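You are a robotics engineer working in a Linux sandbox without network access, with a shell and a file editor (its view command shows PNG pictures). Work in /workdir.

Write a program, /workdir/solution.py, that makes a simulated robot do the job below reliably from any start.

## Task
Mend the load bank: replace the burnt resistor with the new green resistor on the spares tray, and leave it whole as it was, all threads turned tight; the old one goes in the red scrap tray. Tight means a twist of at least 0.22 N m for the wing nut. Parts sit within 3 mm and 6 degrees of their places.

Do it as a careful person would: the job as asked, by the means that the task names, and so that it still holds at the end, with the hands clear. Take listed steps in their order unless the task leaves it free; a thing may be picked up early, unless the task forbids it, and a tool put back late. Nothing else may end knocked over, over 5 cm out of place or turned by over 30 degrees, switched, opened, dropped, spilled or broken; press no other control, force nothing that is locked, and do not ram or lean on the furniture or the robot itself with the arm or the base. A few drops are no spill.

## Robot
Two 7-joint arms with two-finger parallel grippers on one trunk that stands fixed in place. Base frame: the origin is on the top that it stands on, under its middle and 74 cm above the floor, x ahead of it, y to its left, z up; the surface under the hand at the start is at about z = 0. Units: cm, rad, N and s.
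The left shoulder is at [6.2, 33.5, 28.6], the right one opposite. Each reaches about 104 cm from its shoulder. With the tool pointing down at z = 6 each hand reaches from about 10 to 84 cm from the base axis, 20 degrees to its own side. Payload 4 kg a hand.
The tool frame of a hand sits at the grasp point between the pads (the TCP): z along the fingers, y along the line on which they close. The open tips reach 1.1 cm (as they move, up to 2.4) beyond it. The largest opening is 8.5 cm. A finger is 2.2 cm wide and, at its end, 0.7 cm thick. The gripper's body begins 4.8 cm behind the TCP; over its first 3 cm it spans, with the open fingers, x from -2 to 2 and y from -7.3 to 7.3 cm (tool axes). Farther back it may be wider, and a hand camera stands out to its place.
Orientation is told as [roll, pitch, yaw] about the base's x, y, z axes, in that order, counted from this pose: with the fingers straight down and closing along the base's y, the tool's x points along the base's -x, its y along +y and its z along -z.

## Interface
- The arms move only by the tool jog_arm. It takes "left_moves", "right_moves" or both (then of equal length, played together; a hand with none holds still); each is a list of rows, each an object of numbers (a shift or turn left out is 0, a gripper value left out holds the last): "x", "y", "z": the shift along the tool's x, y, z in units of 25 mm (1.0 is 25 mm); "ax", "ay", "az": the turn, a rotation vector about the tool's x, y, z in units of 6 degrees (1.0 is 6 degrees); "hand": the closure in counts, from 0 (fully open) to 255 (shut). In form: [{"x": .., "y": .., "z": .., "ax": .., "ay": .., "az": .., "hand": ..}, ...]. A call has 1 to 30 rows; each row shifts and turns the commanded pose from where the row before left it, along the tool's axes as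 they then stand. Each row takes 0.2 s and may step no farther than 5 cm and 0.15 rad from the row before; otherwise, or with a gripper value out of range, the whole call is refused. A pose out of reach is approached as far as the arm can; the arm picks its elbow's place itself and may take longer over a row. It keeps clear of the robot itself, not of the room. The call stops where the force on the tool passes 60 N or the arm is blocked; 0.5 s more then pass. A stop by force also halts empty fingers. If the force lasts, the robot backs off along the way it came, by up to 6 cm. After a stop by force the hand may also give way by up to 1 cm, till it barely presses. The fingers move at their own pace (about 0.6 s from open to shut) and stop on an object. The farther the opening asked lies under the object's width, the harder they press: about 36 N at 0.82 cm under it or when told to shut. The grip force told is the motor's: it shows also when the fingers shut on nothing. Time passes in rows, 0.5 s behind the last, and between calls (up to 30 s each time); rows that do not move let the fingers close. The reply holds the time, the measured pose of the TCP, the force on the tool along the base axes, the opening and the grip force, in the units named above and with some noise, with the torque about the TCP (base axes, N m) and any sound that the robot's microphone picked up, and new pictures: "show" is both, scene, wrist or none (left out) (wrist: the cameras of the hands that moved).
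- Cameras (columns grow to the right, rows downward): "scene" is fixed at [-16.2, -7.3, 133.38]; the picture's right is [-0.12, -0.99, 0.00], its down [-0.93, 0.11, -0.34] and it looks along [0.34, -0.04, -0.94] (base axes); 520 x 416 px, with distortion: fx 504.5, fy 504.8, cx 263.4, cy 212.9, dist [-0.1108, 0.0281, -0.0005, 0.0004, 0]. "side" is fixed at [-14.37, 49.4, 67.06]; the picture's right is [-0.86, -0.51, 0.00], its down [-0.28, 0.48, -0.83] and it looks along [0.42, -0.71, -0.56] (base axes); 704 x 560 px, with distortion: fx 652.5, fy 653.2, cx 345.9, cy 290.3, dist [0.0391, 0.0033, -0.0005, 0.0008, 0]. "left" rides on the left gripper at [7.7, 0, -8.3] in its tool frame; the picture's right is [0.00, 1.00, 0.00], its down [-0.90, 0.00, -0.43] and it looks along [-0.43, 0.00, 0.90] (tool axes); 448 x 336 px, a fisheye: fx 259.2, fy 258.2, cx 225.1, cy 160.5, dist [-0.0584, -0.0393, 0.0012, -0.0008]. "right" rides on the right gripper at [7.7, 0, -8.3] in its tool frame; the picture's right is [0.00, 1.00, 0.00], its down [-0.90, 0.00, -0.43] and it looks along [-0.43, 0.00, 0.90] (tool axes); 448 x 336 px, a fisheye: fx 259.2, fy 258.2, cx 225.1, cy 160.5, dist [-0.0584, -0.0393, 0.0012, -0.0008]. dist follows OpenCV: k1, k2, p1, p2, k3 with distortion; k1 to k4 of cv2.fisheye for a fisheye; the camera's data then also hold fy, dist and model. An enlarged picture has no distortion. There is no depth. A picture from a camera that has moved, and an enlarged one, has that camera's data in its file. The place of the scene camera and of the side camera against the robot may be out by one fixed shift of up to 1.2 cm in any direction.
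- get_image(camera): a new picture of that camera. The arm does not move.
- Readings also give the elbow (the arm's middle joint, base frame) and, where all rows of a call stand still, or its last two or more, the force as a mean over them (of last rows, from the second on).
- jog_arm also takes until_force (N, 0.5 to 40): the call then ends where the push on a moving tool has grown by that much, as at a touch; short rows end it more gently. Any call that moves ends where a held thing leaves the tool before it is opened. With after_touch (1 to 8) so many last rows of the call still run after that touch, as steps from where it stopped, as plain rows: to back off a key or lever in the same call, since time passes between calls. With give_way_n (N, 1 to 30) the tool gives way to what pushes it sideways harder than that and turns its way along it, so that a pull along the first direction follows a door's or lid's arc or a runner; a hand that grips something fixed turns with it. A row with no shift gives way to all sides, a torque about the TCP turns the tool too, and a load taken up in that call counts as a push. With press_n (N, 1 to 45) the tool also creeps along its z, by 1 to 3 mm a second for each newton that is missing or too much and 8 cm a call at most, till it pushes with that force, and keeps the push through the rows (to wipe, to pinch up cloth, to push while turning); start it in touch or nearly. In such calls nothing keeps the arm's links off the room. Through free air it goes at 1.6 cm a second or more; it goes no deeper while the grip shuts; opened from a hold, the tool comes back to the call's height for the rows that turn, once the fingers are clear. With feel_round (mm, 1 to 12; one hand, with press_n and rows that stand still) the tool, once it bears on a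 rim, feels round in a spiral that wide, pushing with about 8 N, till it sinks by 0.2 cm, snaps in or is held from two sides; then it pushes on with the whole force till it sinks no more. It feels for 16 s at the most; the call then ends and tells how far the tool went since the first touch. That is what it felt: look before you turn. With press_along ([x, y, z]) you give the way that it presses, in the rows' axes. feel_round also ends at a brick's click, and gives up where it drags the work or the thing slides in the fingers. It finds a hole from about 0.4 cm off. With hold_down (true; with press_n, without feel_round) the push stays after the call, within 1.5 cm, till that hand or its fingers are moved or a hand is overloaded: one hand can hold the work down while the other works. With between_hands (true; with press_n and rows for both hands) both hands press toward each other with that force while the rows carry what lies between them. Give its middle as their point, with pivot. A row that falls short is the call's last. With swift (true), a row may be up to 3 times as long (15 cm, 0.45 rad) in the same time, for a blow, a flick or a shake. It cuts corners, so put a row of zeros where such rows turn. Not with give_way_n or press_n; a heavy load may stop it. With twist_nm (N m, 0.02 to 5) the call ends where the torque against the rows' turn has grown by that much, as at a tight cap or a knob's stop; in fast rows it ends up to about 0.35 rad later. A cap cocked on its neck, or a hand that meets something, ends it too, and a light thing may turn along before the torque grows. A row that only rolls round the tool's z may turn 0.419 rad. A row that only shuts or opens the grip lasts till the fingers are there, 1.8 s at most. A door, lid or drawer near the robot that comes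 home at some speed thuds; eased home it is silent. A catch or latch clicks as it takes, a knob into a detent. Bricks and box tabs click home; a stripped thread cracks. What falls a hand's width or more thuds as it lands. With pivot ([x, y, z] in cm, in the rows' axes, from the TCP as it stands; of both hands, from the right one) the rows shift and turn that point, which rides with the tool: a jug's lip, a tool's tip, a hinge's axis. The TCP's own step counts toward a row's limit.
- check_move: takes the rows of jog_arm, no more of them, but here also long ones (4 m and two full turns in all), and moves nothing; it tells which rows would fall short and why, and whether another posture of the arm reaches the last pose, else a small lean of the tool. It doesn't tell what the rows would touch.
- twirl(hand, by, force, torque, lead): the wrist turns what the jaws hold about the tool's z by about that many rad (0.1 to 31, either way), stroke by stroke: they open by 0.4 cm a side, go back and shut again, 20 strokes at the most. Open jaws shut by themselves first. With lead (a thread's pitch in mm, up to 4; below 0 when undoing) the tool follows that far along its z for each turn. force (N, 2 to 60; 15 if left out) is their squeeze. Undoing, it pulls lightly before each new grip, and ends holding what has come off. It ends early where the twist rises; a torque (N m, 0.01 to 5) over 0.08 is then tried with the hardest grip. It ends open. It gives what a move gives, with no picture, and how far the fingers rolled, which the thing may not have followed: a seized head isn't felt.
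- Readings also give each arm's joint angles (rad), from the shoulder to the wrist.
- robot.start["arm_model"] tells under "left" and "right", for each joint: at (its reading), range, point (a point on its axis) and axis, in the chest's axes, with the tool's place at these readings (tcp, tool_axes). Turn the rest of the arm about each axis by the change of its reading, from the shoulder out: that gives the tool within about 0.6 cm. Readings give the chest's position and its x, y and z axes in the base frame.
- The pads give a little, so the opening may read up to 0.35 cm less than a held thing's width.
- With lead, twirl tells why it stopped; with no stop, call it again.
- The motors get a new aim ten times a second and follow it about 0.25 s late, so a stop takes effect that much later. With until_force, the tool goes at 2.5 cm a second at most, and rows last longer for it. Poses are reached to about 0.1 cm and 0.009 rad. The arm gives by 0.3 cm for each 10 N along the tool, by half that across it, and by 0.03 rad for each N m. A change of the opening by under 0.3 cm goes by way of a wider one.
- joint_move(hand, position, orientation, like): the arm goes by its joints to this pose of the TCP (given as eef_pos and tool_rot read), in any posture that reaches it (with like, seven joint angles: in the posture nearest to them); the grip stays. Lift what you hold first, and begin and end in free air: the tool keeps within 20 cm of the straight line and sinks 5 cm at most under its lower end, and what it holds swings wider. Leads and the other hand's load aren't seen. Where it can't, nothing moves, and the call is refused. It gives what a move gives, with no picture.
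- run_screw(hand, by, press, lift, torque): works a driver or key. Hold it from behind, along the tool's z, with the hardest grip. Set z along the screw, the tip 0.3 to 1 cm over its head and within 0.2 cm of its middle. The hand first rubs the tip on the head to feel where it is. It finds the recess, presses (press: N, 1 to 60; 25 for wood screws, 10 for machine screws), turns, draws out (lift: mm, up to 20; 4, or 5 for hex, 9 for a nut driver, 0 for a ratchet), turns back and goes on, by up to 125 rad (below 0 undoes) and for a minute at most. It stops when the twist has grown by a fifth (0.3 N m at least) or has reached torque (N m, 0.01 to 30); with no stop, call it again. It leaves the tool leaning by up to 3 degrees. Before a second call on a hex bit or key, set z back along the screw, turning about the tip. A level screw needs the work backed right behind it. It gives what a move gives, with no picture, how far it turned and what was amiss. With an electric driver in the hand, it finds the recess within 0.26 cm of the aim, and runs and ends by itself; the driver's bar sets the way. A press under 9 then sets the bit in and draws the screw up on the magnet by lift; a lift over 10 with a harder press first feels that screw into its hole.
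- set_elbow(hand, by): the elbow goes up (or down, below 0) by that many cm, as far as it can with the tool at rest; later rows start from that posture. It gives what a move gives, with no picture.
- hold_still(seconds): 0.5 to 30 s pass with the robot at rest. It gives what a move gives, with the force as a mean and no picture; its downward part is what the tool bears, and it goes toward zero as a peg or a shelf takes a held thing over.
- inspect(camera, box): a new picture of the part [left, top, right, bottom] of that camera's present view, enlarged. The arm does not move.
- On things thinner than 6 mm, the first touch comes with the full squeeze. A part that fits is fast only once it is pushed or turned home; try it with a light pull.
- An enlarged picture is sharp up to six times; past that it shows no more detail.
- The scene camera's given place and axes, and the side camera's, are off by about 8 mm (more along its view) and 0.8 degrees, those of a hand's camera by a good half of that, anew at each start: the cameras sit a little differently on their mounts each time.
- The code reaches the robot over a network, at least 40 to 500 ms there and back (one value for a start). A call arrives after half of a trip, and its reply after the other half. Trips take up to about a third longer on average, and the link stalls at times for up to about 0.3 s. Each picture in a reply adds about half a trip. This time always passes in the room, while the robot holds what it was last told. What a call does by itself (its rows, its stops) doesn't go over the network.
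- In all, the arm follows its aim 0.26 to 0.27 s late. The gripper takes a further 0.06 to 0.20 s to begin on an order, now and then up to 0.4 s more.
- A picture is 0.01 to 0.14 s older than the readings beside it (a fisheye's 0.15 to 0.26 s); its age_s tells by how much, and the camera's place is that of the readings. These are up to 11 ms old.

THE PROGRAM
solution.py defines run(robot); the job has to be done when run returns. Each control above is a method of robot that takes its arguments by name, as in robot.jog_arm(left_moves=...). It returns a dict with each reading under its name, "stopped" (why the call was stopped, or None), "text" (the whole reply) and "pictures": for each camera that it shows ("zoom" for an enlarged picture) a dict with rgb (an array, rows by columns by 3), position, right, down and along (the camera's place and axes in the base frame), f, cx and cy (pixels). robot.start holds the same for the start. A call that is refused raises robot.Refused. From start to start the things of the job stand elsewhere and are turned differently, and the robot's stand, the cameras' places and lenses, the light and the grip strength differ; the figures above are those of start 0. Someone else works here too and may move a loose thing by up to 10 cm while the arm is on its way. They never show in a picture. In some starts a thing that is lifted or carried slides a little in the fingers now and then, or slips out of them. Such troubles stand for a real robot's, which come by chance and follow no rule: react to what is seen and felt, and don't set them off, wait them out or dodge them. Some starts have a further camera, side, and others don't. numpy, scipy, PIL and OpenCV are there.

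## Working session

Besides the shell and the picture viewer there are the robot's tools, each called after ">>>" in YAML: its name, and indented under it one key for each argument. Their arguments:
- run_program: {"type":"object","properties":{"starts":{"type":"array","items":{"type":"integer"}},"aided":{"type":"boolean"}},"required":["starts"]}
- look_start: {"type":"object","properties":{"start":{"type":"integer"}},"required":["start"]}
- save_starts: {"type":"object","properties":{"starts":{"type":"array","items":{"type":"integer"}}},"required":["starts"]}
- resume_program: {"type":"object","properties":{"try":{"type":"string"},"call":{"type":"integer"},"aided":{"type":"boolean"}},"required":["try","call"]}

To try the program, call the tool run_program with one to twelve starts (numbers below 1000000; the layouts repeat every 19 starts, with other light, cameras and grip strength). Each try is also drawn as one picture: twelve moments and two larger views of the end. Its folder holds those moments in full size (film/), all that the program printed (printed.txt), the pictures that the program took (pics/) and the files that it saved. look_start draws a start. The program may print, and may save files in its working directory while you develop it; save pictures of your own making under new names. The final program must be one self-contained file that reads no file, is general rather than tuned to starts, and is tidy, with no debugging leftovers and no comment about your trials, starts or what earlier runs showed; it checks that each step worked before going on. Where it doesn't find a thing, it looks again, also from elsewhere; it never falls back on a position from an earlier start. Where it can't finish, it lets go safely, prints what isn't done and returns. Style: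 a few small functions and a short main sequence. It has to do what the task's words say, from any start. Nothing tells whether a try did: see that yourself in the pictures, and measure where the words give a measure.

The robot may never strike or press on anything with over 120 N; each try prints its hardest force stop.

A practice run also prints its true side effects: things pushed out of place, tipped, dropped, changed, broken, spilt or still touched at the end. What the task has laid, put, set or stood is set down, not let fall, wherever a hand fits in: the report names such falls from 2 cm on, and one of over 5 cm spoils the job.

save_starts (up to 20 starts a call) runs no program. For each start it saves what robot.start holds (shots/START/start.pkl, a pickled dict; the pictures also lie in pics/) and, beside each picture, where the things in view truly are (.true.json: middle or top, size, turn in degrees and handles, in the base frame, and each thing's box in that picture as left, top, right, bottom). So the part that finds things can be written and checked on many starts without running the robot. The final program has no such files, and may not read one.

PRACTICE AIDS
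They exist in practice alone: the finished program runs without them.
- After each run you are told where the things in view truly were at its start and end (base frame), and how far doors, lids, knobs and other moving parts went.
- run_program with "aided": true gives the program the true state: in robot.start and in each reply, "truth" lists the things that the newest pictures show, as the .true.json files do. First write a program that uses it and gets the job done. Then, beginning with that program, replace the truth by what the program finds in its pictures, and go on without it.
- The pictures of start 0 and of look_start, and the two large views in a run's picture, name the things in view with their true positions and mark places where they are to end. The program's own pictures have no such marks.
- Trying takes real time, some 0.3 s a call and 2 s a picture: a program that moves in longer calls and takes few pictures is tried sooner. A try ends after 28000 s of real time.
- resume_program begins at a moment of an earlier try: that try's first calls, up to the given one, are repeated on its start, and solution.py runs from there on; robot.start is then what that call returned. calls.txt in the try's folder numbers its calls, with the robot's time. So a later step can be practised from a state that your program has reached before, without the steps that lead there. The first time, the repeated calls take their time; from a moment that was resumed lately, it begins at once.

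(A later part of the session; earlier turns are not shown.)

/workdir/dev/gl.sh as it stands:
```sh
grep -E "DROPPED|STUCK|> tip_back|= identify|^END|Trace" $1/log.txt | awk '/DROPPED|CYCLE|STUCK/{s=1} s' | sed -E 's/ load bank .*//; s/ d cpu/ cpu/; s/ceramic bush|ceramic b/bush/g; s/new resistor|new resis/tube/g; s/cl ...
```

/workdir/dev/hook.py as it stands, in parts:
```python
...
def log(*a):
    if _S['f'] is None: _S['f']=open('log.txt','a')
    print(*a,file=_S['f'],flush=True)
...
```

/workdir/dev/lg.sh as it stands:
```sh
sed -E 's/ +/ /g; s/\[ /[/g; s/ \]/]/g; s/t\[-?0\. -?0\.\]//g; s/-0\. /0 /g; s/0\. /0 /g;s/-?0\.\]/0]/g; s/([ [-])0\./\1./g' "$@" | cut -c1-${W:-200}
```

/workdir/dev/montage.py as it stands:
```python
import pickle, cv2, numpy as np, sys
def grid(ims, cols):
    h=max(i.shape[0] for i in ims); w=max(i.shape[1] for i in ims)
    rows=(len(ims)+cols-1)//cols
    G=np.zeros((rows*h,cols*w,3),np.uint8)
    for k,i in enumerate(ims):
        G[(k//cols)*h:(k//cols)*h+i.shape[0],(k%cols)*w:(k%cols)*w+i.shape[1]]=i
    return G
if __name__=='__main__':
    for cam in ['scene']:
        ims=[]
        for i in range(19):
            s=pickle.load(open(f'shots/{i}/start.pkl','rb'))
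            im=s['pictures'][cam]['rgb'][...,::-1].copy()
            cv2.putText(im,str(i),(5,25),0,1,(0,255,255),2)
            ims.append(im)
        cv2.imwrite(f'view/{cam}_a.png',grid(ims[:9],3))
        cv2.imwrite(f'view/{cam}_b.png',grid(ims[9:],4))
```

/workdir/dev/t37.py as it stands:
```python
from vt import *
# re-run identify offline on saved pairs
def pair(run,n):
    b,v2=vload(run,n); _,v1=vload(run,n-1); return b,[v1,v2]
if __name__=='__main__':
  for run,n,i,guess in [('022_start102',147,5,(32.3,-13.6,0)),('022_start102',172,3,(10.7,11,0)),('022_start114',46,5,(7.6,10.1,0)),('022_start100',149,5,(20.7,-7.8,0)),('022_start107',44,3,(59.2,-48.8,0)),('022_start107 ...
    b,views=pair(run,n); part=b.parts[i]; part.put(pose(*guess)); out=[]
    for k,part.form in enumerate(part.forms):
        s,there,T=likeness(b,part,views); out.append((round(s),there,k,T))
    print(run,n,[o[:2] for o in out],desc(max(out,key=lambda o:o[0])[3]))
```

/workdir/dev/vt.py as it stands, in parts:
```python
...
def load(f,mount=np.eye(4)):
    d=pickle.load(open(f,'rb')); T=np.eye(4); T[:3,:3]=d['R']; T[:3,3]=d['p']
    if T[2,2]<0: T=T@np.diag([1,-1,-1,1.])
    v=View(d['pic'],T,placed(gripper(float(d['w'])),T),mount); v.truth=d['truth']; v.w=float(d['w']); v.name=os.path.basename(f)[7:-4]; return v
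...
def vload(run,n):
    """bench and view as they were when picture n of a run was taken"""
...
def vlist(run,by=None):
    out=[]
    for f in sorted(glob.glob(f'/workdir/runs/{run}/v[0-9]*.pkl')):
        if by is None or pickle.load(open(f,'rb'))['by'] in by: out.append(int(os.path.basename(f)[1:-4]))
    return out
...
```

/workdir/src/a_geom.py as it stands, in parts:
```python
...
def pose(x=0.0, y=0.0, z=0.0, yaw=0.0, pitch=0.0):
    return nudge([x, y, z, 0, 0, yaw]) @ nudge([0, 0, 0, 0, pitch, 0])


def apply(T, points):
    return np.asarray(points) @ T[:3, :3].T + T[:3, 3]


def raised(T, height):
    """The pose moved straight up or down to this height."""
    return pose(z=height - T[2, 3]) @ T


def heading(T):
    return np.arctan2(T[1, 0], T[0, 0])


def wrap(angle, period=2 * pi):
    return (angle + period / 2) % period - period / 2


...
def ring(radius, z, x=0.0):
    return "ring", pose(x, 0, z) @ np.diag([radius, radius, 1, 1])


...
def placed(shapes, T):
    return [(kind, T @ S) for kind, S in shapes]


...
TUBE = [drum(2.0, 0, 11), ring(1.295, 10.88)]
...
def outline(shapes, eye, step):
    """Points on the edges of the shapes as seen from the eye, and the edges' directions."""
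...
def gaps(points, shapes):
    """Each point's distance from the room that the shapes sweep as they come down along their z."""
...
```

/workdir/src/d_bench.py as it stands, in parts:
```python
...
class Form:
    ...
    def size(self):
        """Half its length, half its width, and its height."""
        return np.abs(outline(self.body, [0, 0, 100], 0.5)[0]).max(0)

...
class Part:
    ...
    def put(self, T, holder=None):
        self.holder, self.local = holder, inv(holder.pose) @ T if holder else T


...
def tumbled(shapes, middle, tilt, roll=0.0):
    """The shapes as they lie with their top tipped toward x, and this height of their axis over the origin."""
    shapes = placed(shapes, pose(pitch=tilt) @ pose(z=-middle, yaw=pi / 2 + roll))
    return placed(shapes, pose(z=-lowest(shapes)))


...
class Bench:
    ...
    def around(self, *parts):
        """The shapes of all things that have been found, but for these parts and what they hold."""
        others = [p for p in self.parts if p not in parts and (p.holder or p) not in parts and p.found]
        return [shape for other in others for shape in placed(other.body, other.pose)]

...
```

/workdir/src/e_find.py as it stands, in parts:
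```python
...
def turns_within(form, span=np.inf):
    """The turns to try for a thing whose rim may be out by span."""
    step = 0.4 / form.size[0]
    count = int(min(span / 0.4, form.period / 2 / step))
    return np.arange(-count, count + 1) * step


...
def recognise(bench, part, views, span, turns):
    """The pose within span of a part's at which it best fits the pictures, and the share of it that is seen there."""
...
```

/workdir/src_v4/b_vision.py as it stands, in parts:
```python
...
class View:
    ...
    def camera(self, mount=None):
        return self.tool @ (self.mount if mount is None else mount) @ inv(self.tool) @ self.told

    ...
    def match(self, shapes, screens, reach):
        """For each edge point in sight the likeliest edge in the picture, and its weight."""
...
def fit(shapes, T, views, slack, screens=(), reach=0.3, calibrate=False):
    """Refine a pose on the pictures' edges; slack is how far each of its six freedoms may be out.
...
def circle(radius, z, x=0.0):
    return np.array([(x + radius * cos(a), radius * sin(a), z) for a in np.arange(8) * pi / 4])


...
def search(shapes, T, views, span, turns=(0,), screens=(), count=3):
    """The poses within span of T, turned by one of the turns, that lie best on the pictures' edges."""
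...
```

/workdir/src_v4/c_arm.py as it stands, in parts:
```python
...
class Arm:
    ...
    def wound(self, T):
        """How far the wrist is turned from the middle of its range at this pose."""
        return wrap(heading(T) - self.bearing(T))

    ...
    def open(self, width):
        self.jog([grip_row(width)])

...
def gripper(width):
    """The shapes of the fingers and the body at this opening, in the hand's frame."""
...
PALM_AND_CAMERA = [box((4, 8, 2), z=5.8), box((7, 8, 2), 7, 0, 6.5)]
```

View /workdir/view/a.png

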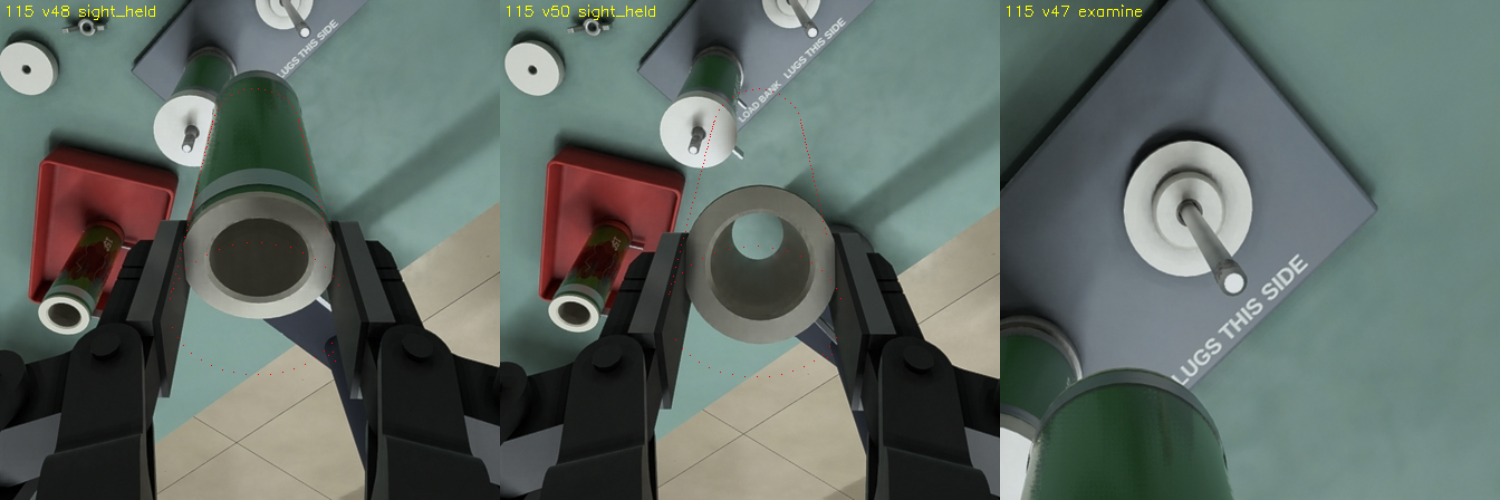

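```bash
cd /workdir && sed -n '/^9[3-4][0-9].[0-9] > screw_on/,/^1[0-1][0-9][0-9].[0-9] > run_down/p' runs/023_start123/log.txt | grep -v "fit v.*recognise" | sed -E 's/ load bank .*//; s/wing nut/nut/g; s/ cpu .*//; s/.press_along.*\]\}/}/; s/"right joints allow[^"]*",//' | W=175 bash dev/lg.sh | head -42;  echo; grep -B12 -A6 "cannot change" runs/023_start123/log.txt | grep -v "fit v" | sed -E 's/ load bank .*//; s/wing nut/nut/g; s/ cpu .*//' | W=150 bash dev/lg.sh
```

```text
942.5 > screw_on nut
942.5 > grasp nut
 944.9 rjog1 [23.13 -11.13 22.99] y-30.6 t[.2 -.5] F=[-.4 -.4 .5] Mz=0.03 w=4.6 
944.9 = choose_grip nut -> [0 0 2.6] y0.0  form 0 at [21.99 .01 0] y63.9  d [0 0 0] y-.0 
 948.5 rjog13 [21.94 -.01 22.97] y63.9 t[.1 .1] F=[.1 -.5 -.8] Mz=-.01 w=4.6 
948.5 = examine nut -> True form 0 at [22. .02 0] y64.0  d [.02 0 0] y0.2 
 960.0 rjog41 {'until_force': 4.0} [22.05 -.13 2.44] y63.8 t[.1 .2] F=[0 .1 -.3] Mz=0.0 w=4.6 
 961.4 settle 1.4s miss [-.01 -.01 0] F=[.4 -.3 .4]
 963.0 rjog1 [21.99 0 2.58] y63.8 t[.1 .1] F=[.6 -1.2 -.4] Mz=-.02 w=1.41 
 true grasp nut [22.0, .0, .9] y64.0 t0
963.0 > lift nut
 965.1 rjog6 {'until_force': 7} [21.96 .02 5.14] y63.8 t[.1 .1] F=[-1. -1.2 0] Mz=0.06 w=1.41 
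965.1 > mount nut
 967.2 rjog6 [21.82 -.07 22.02] y63.8 t[.1 .1] F=[1. -1.2 -.2] Mz=0.0 w=1.32 
 969.6 rjog7 [18.18 -13.53 21.92] y104.2 t[0 .1] F=[.6 0 .5] Mz=-.01 w=1.32 
969.6 = examine
 fit v67 sight_held n5 seen .39 d [-.08 -.01 -.01] y3.2 t[-.5 0]
 fit v67 sight_held n5 seen .44 d [-.22 0 -.14] y3.3 t[-1.4 .3]
 true sight_held nut [18.2, -13.5, 20.3] y120.0 t0
969.6 = sight_held nut -> False form 0 at [18.17 -13.51 19.34] y104.4  d [0 0 0] y-.0  local [.03 0 -2.58] y0.2 t[-.1 0]
974.5 = examine
 fit v69 sight_held n5 seen .39 d [-.12 -.04 -.01] y3.1 t[-.6 -.1]
 fit v69 sight_held n5 seen .41 d [-.22 -.05 -.08] y3.3 t[-1.8 -.2]
 true sight_held nut [18.0, -13.4, 20.4] y120.0 t0
974.5 = sight_held nut -> False form 0 at [17.95 -13.4 19.44] y104.4  d [0 0 0] y-.0  local [.03 0 -2.58] y0.2 t[-.1 0]
979.6 = examine
 fit v71 sight_held n5 seen .40 d [-.14 -.03 0] y3.3 t[-.4 .1]
 fit v71 sight_held n5 seen .41 d [-.22 -.03 -.06] y3.4 t[-1.6 -.1]
 true sight_held nut [18.0, -13.4, 20.4] y120.0 t0
979.6 = sight_held nut -> False form 0 at [17.95 -13.41 19.43] y103.9  d [0 0 0] y-.0  local [.03 0 -2.58] y0.2 t[-.1 0]
979.6 STUCK in mount nut: the nut does not go into its place nut [18.0, -13.4, 20.4] y120.0 t0
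979.6 > recover nut
979.6 > lift nut
979.6 > park nut
 988.9 rjog6 [32.53 -24.16 21.93] y64.5 t[-.1 .1] F=[.7 .2 .3] Mz=0.04 w=1.32 
 fit v73 sight_held n5 seen .39 d [-.09 -.02 -.01] y3.1 t[-.5 -.1]
 fit v73 sight_held n5 seen .38 d [-.27 0 -.2] y3.7 t[-2.4 -1.4]
 true sight_held nut [32.5, -24.2, 20.3] y81.0 t0
988.9 = sight_held nut -> False form 0 at [32.55 -24.14 19.35] y64.7 t[-.1 0] d [0 0 0] y0.0  local [.03 0 -2.58] y0.2 t[-.1 0]
 1000.4 rjog38 {'until_force': 4.0} [32.52 -24.05 3.31] y64.6 t[0 .1] F=[-.3 .3 -.3] Mz=0.01 w=1.32 
 1000.4 settle .0s miss [.03 -.03 .03] F=[-.3 .3 -.3]
 1003.0 rjog11 {'until_force': 4.0} [32.51 -24.1 2.47] y64.6 t[0 .1] F=[-.8 0 .7] Mz=-.02 w=1.32 stopped in row 8 (right hand): the force on the tool changed by as much as was

1216.5 = examine nut -> True form 0 at [31.91 -3.99 0] y57.8  d [-.04 -.01 0] y-.1 
 1228.0 rjog41 {'until_force': 4.0} [32. -3.88 2.48] y57.7 t[-.1 -.3] F=[.1 -.3 .7] Mz=-.02 w=4.61 
 1231.9 settle 3.9s miss [.05 -.02 -.04] F=[-.1 -.2 0]
 1233.8 rjog1 [31.95 -4.02 2.67] y57.7 t[.1 .3] F=[.6 .1 -.7] Mz=0.01 w=1.39 
 true grasp nut [31.9, -4.0, .9] y58.0 t0
1233.8 > lift nut
 1235.9 rjog6 {'until_force': 7} [31.92 -3.95 5.19] y57.7 t[.1 .3] F=[-.1 -.3 .1] Mz=-.01 w=1.39 
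1235.9 > mount nut
 1238.1 rjog6 [31.92 -4.02 21.98] y57.7 t[.1 .3] F=[.4 .2 -.5] Mz=0.05 w=1.39 
 1240.4 rjog7 [21.95 -11.96 21.94] y13.5 t[.4 -.1] F=[.1 -.6 -.5] Mz=-.01 w=1.39 
 unwind from [2.42 .26 1.8 2.19 -.3 1.04 -.22]
 1242.0 rjog4 [21.86 -11.92 33.09] y13.5 t[.2 .3] F=[-.3 -.2 1.1] Mz=0.02 w=1.39 
1244.8 STUCK in mount nut: the arm cannot change its posture: it found no way there; nothing moved nut [24.2, -9.0, 31.2] y14.0 t1
1244.8 > recover nut
1244.8 > lift nut
1244.8 > park nut
 1251.9 rjog8 [32.54 -30 21.92] y52.4 t[0 .7] F=[-.3 -.6 .2] Mz=0.02 w=1.39 
 unwind from [2.5 0 2.45 2.17 .02 .97 .86]
 1253.7 rjog4 [32.6 -30.16 33.04] y52.3 t[.2 .7] F=[.9 .1 .7] Mz=-.01 w=1.39 
```

```bash
cd /workdir && cat > dev/t39.py <<'E'
import re,glob,collections,numpy as np
D=collections.defaultdict(list)
for f in sorted(glob.glob('/workdir/runs/02[0-9]_start*/log.txt')):
    s=[]
    for l in open(f):
        m=re.match(r'\s+fit v(\d+) sight_held n(\d+) seen ([\d.]+) d (.*)',l)
        if m: s.append((float(m[3]),m[1],m[4]))
        m=re.search(r'= sight_held (.*) -> (\w+) form (\w+)',l)
        if m and len(s)>=2:
            D[m[1][-8:]+m[3]].append(s[0][0])
            if s[0][0]<.6 or s[1][0]>s[0][0]+.08: print(f[14:26],m[1][-8:],m[3],'v'+s[0][1],s[0][0],s[1][0],re.sub(r'\s+',' ',s[1][2]))
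        if m: s=[]
for k,v in D.items(): print(k,len(v),np.percentile(v,[0,5,25,50,100]))
E
python3 dev/t39.py
```

```text
020_start85/ resistor 0 v42 0.55 0.7 [ 0.03 -0.17 -0.49] y-2.4 t[ 0.7 -0.2]
020_start94/ mic bush 0 v51 0.5 0.86 [ 0.26 0.11 -0.43] y0.3 t[0.9 0.1]
021_start76/ lamp bar 0 v34 0.73 0.82 [-0.08 -0. -0.2 ] y-0.2 t[ 1. -0.3]
021_start76/ resistor 0 v42 0.55 0.61 [ 0.01 -0.09 0.15] y2.1 t[ 1.2 -0.5]
021_start77/ mic bush 0 v40 0.5 0.81 [-0.01 -0.04 -0.46] y0.2 t[-0.4 -0.1]
021_start77/ resistor 0 v49 0.57 0.57 [ 0.02 -0.15 -0.14] y2.7 t[0.2 0.1]
021_start77/ wing nut 0 v72 0.39 0.43 [ 0.01 -0. 0.27] y3.9 t[-3.5 -0.2]
021_start77/ wing nut 0 v74 0.48 0.39 [-0.06 0.06 0.19] y4.1 t[-3.5 -0.1]
021_start78/ resistor 0 v47 0.5 0.67 [-0.01 0.06 -0.66] y0.5 t[-0.5 -0.3]
021_start84/ mic bush tmp v45 0.58 0.56 [0.07 0.19 0.16] y-0.5 t[-0. -0.1]
021_start87/ resistor 0 v47 0.62 0.82 [ 0.39 -0.04 -0.18] y0.3 t[ 1.7 -0.2]
022_start100 resistor 0 v162 0.32 0.41 [-0.07 0.17 -0.4 ] y-3.3 t[ 0. -1.5]
022_start102 wing nut 0 v49 0.41 0.36 [0.05 0.03 0.07] y3.0 t[-0.6 -0.1]
022_start102 resistor 0 v53 0.5 0.78 [ 0.02 0.02 -0.48] y0.2 t[-0.3 0. ]
022_start102 wing nut 0 v181 0.56 0.78 [0. 0.08 0.11] y7.1 t[-0.3 1. ]
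022_start108 resistor 0 v113 0.56 0.73 [0.26 0.01 0.27] y-0.4 t[ 1.2 -0.2]
022_start110 resistor tmp v47 0.35 1.0 [-0.21 0.02 0.23] y-0.7 t[-5.6 0. ]
022_start110 mic bush tmp v63 0.72 0.83 [-0.31 -0.09 -0.03] y-0.6 t[-6.7 0.1]
022_start114 resistor 0 v90 0.52 0.59 [ 0.05 -0.09 -0.22] y0.1 t[2.1 0.5]
022_start114 resistor 0 v104 0.63 0.77 [ 0.26 0.1 -0.27] y0.4 t[0.6 0.2]
023_start115 resistor 0 v48 0.54 0.59 [ 0.25 0.02 -0.55] y-8.6 t[-0.8 0.6]
023_start115 resistor 0 v50 0.15 0.24 [ 0.54 0.14 -0.46] y-1.5 t[-1.1 -0.8]
023_start115 resistor 0 v52 0.19 0.27 [ 0.37 0.13 -0.65] y-2.1 t[-0.9 -0.8]
023_start115 resistor 0 v54 0.11 0.23 [ 0.65 0.09 -0.28] y-6.0 t[-3.6 0.2]
023_start116 mic bush 0 v70 0.6 0.83 [ 0.02 0.03 -0.4 ] y0.1 t[-0.2 0.3]
023_start122 resistor 0 v46 0.57 0.56 [0.13 0.03 0.01] y1.9 t[1. 0.]
023_start122 resistor 0 v48 0.49 0.65 [ 0.1 -0.01 -0.48] y0.4 t[0.7 0.4]
023_start122 resistor 0 v53 0.58 0.6 [ 0.26 -0.02 0.1 ] y0.7 t[ 1.6 -0.2]
023_start123 wing nut 0 v67 0.39 0.44 [-0.22 -0. -0.14] y3.3 t[-1.4 0.3]
023_start123 wing nut 0 v69 0.39 0.41 [-0.22 -0.05 -0.08] y3.3 t[-1.8 -0.2]
023_start123 wing nut 0 v71 0.4 0.41 [-0.22 -0.03 -0.06] y3.4 t[-1.6 -0.1]
023_start123 wing nut 0 v73 0.39 0.38 [-0.27 0. -0.2 ] y3.7 t[-2.4 -1.4]
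023_start123 wing nut 0 v77 0.71 0.88 [-0.07 -0.01 0.05] y7.4 t[0.6 1.4]
023_start128 resistor 0 v43 0.67 0.77 [ 0.21 -0.09 -0.36] y1.1 t[ 1.8 -0.4]
023_start128 resistor 0 v48 0.52 0.82 [-0.06 -0.1 -0.64] y-1.8 t[ 0.8 -0.1]
wing nut0 115 [0.39  0.459 0.79  0.83  0.92 ]
lamp bar0 56 [0.68   0.7    0.7675 0.81   0.91  ]
mic bush0 64 [0.5  0.72 0.8  0.83 0.94]
resistor0 69 [0.11  0.388 0.62  0.73  0.9  ]
mic bushtmp 9 [0.58  0.596 0.62  0.63  0.72 ]
resistortmp 7 [0.35  0.425 0.61  0.65  0.85 ]
```

```bash
cd /workdir && cat > dev/t40.py <<'E'
from vt import *
def why(b,part,G):
    hand=gripper(part.opening)+PALM_AND_CAMERA; arm=b.arm; out=[]
    low,high=(norm(apply(T,[0,0,31])-arm.shoulder) for T in (G,raised(G,max(G[2,3],part.carry))))
    for o in b.parts:
        if o is not part and o.found:
            g=gaps(outline(placed(o.body,o.pose),[0,0,1000],1.)[0],placed(hand,G)).min()
            if g<.3: out.append(o.name)
    if b.burnt.holder is b.bank and gaps(apply(b.tray.pose,circle(3.5,12)),placed(hand,G)).min()<.3: out.append('TRAYTOP')
    return f"w{arm.wound(G):.1f} lean{np.degrees(np.arccos(G[2,2])):.0f} low{low:.0f} {out}"
if __name__=='__main__':
  for run,i,form,T in [('023_start116',3,1,pose(28.59,-22.69,0,np.radians(-45.6))),('023_start125',4,0,pose(29.65,-22.56,0,np.radians(-105.6)))]:
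    b,v=vload(run,vlist(run)[-1]); part=b.parts[i]; part.form=part.forms[form]; part.put(T); print(run,[(p.name[:8],p.pose[:2,3].round(1).tolist()) for p in b.parts if p.found and not p.holder])
    for g in [*part.grips,*part.makeshift]: print(why(b,part,T@g))
E
OMP_NUM_THREADS=1 python3 dev/t40.py; grep -n "seek wing\|identify wing\|examine wing" runs/023_start116/log.txt | W=150 bash dev/lg.sh
```

```text
023_start116 [('load ban', [16.3, -12.5]), ('scrap tr', [24.8, 13.7]), ('wing nut', [28.6, -22.7]), ('burnt re', [24.8, 13.8])]
w-1.2 lean0 low25 []
023_start125 [('load ban', [21.1, -14.3]), ('scrap tr', [20.6, 9.6]), ('wing nut', [32.5, -3.0]), ('wing nut', [29.6, -22.6]), ('new resi', [12.9, -41.0])]
w-2.3 lean0 low26 ['load bank', 'clamp bar', 'ceramic bush', 'burnt resistor']
w0.9 lean0 low26 ['load bank', 'clamp bar', 'ceramic bush', 'burnt resistor']
w-0.7 lean0 low26 ['load bank']
w2.5 lean0 low26 ['load bank', 'clamp bar', 'ceramic bush', 'burnt resistor']
w-0.7 lean8 low30 ['load bank']
w2.4 lean8 low23 ['load bank', 'clamp bar', 'ceramic bush', 'burnt resistor']
w-0.7 lean8 low23 ['load bank', 'clamp bar', 'ceramic bush', 'burnt resistor']
w2.5 lean8 low30 ['load bank', 'clamp bar', 'ceramic bush', 'burnt resistor']
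w-0.7 lean16 low33 ['load bank']
w2.4 lean16 low20 ['load bank', 'clamp bar', 'ceramic bush', 'burnt resistor']
w-0.7 lean16 low20 ['load bank', 'clamp bar', 'ceramic bush', 'burnt resistor']
w2.5 lean16 low33 ['load bank', 'clamp bar', 'ceramic bush', 'burnt resistor']
w-0.7 lean24 low37 ['load bank']
w2.4 lean24 low18 ['load bank', 'clamp bar', 'ceramic bush', 'burnt resistor']
w-0.7 lean24 low18 ['load bank', 'clamp bar', 'ceramic bush', 'burnt resistor']
w2.5 lean24 low37 ['load bank', 'clamp bar', 'ceramic bush', 'burnt resistor']
w-0.7 lean31 low40 ['load bank']
w2.4 lean31 low17 ['load bank', 'clamp bar', 'ceramic bush', 'burnt resistor']
149:276.5 = examine wing nut -> True form 0 at [30.94 -20.94 0] y25.2  d [.07 -.03 0] y-.3  cpu 1.1
247:416.9 = examine wing nut -> True form 0 at [32.48 -7.49 0] y89.6  d [.03 .03 0] y-.0  cpu 1.0
618:929.6 = examine wing nut -> True form 0 at [32.5 -7.48 0] y89.5  d [.01 -.02 0] y-.1  cpu .9
742:1105.8 = examine wing nut -> False form 0 at [30.94 -20.94 0] y25.2  d [0 0 0] y0.0  cpu 1.0
743:1105.8 > seek wing nut
761:1116.6 = identify wing nut -> True form 1 at [28.59 -22.69 0] y-45.6  d cpu 31.7
762:1116.6 = seek wing nut -> None form 1 at [28.59 -22.69 0] y-45.6  d [-2.88 -.58 0] y-70.8  cpu 31.7
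```

```bash
cd /workdir && cat > dev/t41.py <<'E'
from vt import *
import time
BANDS=[ring(2.03,z) for z in (0.6,1.3,9.7,10.4)]
def held(b,part,v,extra,multi):
    arm=b.arm; shapes=placed(part.body+extra,part.local)
    firm=fit(shapes,arm.pose,[v],[0.2,0.2,0.05,0.01,0.02,0.05])
    S=[np.eye(4)]
    if multi and firm[1]<.7: S=[pose(z=-d-1.5,pitch=p)@pose(z=1.5) for d in (0,.8,1.6) for p in (0,.25,-.25,.5,-.5)]+[pose(yaw=y) for y in (-.3,.3)]
    slid=max((fit(shapes,arm.pose@s,[v],[0.5,0.2,0.5,0.02,0.15,0.15],reach=.7) for s in S),key=lambda f:f[1])
    T,seen=slid if slid[1]>firm[1]+.08 else firm
    return T@part.local,seen
k=int(sys.argv[1]); rows=[]
for r in sorted(glob.glob('/workdir/runs/02[0-3]_start*'))[k::2]:
    r=os.path.basename(r)
    for n in vlist(r,['sight_held']):
        b,v=vload(r,n); part=b.held()
        if part is None or part.tip: continue
        c=[t for t in v.truth or [] if t['name']==part.name.replace('new','green') and norm(t['centre']-apply(part.pose,[0,0,part.size[2]/2]))<5]
        if not c: continue
        t=c[0]; out=[]
        for extra,multi in ([([],0),([],1),(BANDS,1)] if part.lugs else [([],0),([],1)]):
            if out and not part.lugs and out[0][0]>.78: out.append(out[0]); continue
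            T,seen=held(b,part,v,extra,multi); e=apply(T,[.7*bool(part.lugs),0,part.size[2]/2])-t['centre']
            out.append((seen,norm(e[:2]),e[2],np.degrees(np.arccos(min(T[2,2],1)))-min(t['tilt'],180-t['tilt']),wrap(np.degrees(heading(T))-t['yaw'],90)))
        rows.append((r,n,part.name,out))
pickle.dump(rows,open(f'/tmp/held{k}.pkl','wb'))
E
(OMP_NUM_THREADS=1 python3 dev/t41.py 0 & OMP_NUM_THREADS=1 python3 dev/t41.py 1; wait); cat > dev/t42.py <<'E'
import pickle,numpy as np
np.set_printoptions(precision=2,suppress=True,linewidth=200)
rows=sum((pickle.load(open(f'/tmp/held{k}.pkl','rb')) for k in (0,1)),[])
for name in sorted({r[2] for r in rows}):
    A=np.array([r[3] for r in rows if r[2]==name]); print(name,len(A))
    for j in range(A.shape[1]): print('  ',j,'seen',np.percentile(A[:,j,0],[0,10,50]),'p90',np.percentile(np.abs(A[:,j,1:]),90,axis=0),'max',np.abs(A[:,j,1:]).max(0))
for r in rows:
    A=np.array(r[3])
    if np.abs(A-A[0])[:,1:4].max(0)@[1,1,.1]>.4 or A[-1,0]<.6: print(r[0][:3],r[0][9:],r[1],r[2][:5],*[a for a in A])
E
python3 dev/t42.py
```

```text
burnt resistor 13
   0 seen [0.55 0.64 0.75] p90 [0.18 0.1  0.66 1.99] max [0.21 0.17 0.75 2.16]
   1 seen [0.55 0.66 0.78] p90 [0.18 0.08 0.54 1.43] max [0.21 0.1  0.75 2.13]
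   2 seen [0.61 0.63 0.68] p90 [0.17 0.07 0.62 1.26] max [0.18 0.11 0.74 1.36]
ceramic bush 64
   0 seen [0.72 0.77 0.83] p90 [ 0.14  0.07  0.51 28.41] max [ 0.19  0.12  0.97 44.72]
   1 seen [0.72 0.77 0.83] p90 [ 0.14  0.07  0.51 28.41] max [ 0.19  0.12  0.97 44.72]
clamp bar 54
   0 seen [0.7  0.73 0.81] p90 [0.16 0.11 0.72 0.41] max [0.19 0.17 1.93 0.54]
   1 seen [0.7  0.73 0.81] p90 [0.16 0.11 0.72 0.41] max [0.19 0.17 1.93 0.54]
new resistor 35
   0 seen [0.19 0.46 0.73] p90 [0.2  0.29 1.46 1.89] max [ 3.44  1.56 31.02  4.74]
   1 seen [0.57 0.63 0.74] p90 [0.2  0.11 1.73 1.2 ] max [0.43 0.23 5.89 7.2 ]
   2 seen [0.55 0.61 0.69] p90 [0.19 0.08 1.26 2.49] max [0.27 0.1  2.6  8.06]
wing nut 111
   0 seen [0.39 0.75 0.83] p90 [0.14 0.07 0.69 0.66] max [ 0.24  0.12  1.5  13.19]
   1 seen [0.39 0.78 0.84] p90 [0.15 0.07 0.75 0.6 ] max [0.24 0.15 1.5  9.09]
022 100 162 new r [ 0.41  0.19  0.93 -0.65 -2.04] [ 0.73  0.19 -0.01 -0.24  0.44] [ 0.67  0.14  0.01 -0.1   3.52]
023 115 48 new r [0.54 0.03 1.56 0.89 1.53] [0.83 0.06 0.04 0.17 0.24] [ 0.76  0.05  0.04  0.39 -0.12]
023 115 50 new r [  0.24   3.16   0.07 -31.02   3.71] [ 0.77  0.24  0.04 -2.55  0.96] [ 0.91  0.26 -0.01 -2.6   7.57]
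023 115 52 new r [  0.19   2.72   0.51 -29.85   4.74] [ 0.76  0.24 -0.04 -2.09  1.36] [ 0.9   0.27 -0.07 -2.04  8.06]
023 115 54 new r [  0.23   3.44   0.26 -27.28  -0.55] [ 0.71  0.43 -0.17 -5.89  7.2 ] [ 0.87  0.04 -0.05 -1.86  6.21]
021 77 72 wing  [ 0.39  0.08 -0.04  1.04 -9.09] [ 0.39  0.08 -0.04  1.04 -9.09]
022 108 113 new r [ 0.73  0.2   0.23  0.4  -0.58] [ 0.73  0.2   0.23  0.4  -0.58] [ 0.57  0.1   0.01 -0.32  0.06]
022 114 90 new r [0.52 0.15 0.31 1.64 2.06] [0.66 0.21 0.1  2.56 0.37] [0.55 0.21 0.06 1.62 0.53]
```

```bash
cd /workdir && grep -B1 "identify.*resistor -> True form 1" runs/02[23]_start*/log.txt | grep -o "^runs/[0-9_a-z]*\|fit v[0-9]*\|at \[[^]]*\]" | paste - - - - | awk '{print $1,$3,$6,$7,$8}' | tr -d '[]' > /tmp/tubes.txt; cat /tmp/tubes.txt; cat > dev/t43.py <<'E'
from vt import *
from t37 import pair
BANDS=[ring(2.03,z) for z in (0.6,1.3,9.7,10.4)]
cases=[l.split() for l in open('/tmp/tubes.txt')]
for r,n,*_ in cases+[('runs/022_start102','v60')]:
    r=r[5:]; n=int(n[1:]); b,views=pair(r,n)
    part=b.burnt if b.burnt.holder is None and not b.burnt.found else b.spare
    c=[t for v in views for t in v.truth if 'resistor' in t['name'] and 45<t['tilt']<135]
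    if not c: print(r,n,'no truth'); continue
    t=c[0]; part=b.burnt if 'burnt' in t['name'] else b.spare; out=f"{r[9:]} z{t['centre'][2]} t{t['tilt']}"
    for extra in ([],BANDS):
        part.form=dataclasses.replace(part.forms[1],shapes=tumbled(TUBE+extra,5.5,pi/2)); part.put(pose(*t['centre'][:2]))
        T,seen=recognise(b,part,views,2.5,turns_within(part)); sc=b.around(part); out+=f" | {seen:.2f}"
        eye=views[0].camera()[:3,3]; ray=(eye-T[:3,3])/(eye[2])
        for starts in ([T],[T]+[pose(*ray*1.6)@T@pose(pitch=p) for p in (-.25,0,.25)]):
            P,s=max((fit(part.shapes,S,views,[1,1,2,.3,.3,.2],sc,reach=.8) for S in starts),key=lambda f:f[1]); out+=f" {s:.2f} z{apply(P,[0,0,2])[2]:.1f} t{np.degrees(np.arcsin(abs(P[2,0]))):.0f} r{np.degrees(np.arcsin(abs(P[2,1]))):.0f};"
    print(out)
E
OMP_NUM_THREADS=1 python3 dev/t43.py
```

```text
runs/022_start100 v123  36.21 -30.39
runs/022_start102 v69 45.57 -0.85 -0.81
runs/022_start102 v134  19.58 -17.88
runs/022_start107 v72  66.03 -68.03
runs/022_start110 v44  29.71 -20.01
runs/022_start114 v50  14.82 -49.06
runs/022_start114 v71  32.76 -41.67
runs/023_start115 v59 36.5 23.1 0.
runs/023_start116 v58  35.92 -16.75
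runs/023_start118 v46 22.5 -9.87 0.
runs/023_start130 v53 24.31 3.09 0.
100 z1.6 t90 | 0.88 0.84 z2.3 t3 r3; 0.84 z2.3 t3 r3; | 0.76 0.78 z2.0 t0 r1; 0.79 z2.0 t0 r1;
022_start102 69 no truth
022_start102 134 no truth
107 z1.6 t90 | 0.83 0.80 z1.5 t4 r2; 0.82 z2.0 t0 r2; | 0.70 0.72 z2.0 t0 r1; 0.73 z2.0 t0 r1;
022_start110 44 no truth
114 z1.6 t90 | 0.84 0.85 z2.1 t0 r2; 0.85 z2.1 t0 r2; | 0.74 0.71 z2.1 t0 r0; 0.73 z2.1 t0 r0;
114 z1.6 t90 | 0.82 0.89 z1.4 t1 r1; 0.89 z1.4 t1 r1; | 0.70 0.72 z2.0 t1 r4; 0.74 z2.0 t1 r0;
115 z1.6 t90 | 0.88 0.91 z2.2 t0 r2; 0.91 z2.2 t0 r3; | 0.75 0.77 z2.1 t0 r1; 0.77 z2.1 t0 r1;
023_start116 58 no truth
118 z2.3 t98 | 0.61 0.70 z2.1 t7 r2; 0.70 z2.1 t7 r0; | 0.49 0.71 z2.7 t8 r3; 0.71 z2.7 t8 r3;
130 z4.4 t73 | 0.53 0.55 z2.7 t1 r0; 0.76 z3.8 t20 r1; | 0.44 0.46 z2.8 t6 r1; 0.72 z4.0 t17 r1;
022_start102 60 no truth
```

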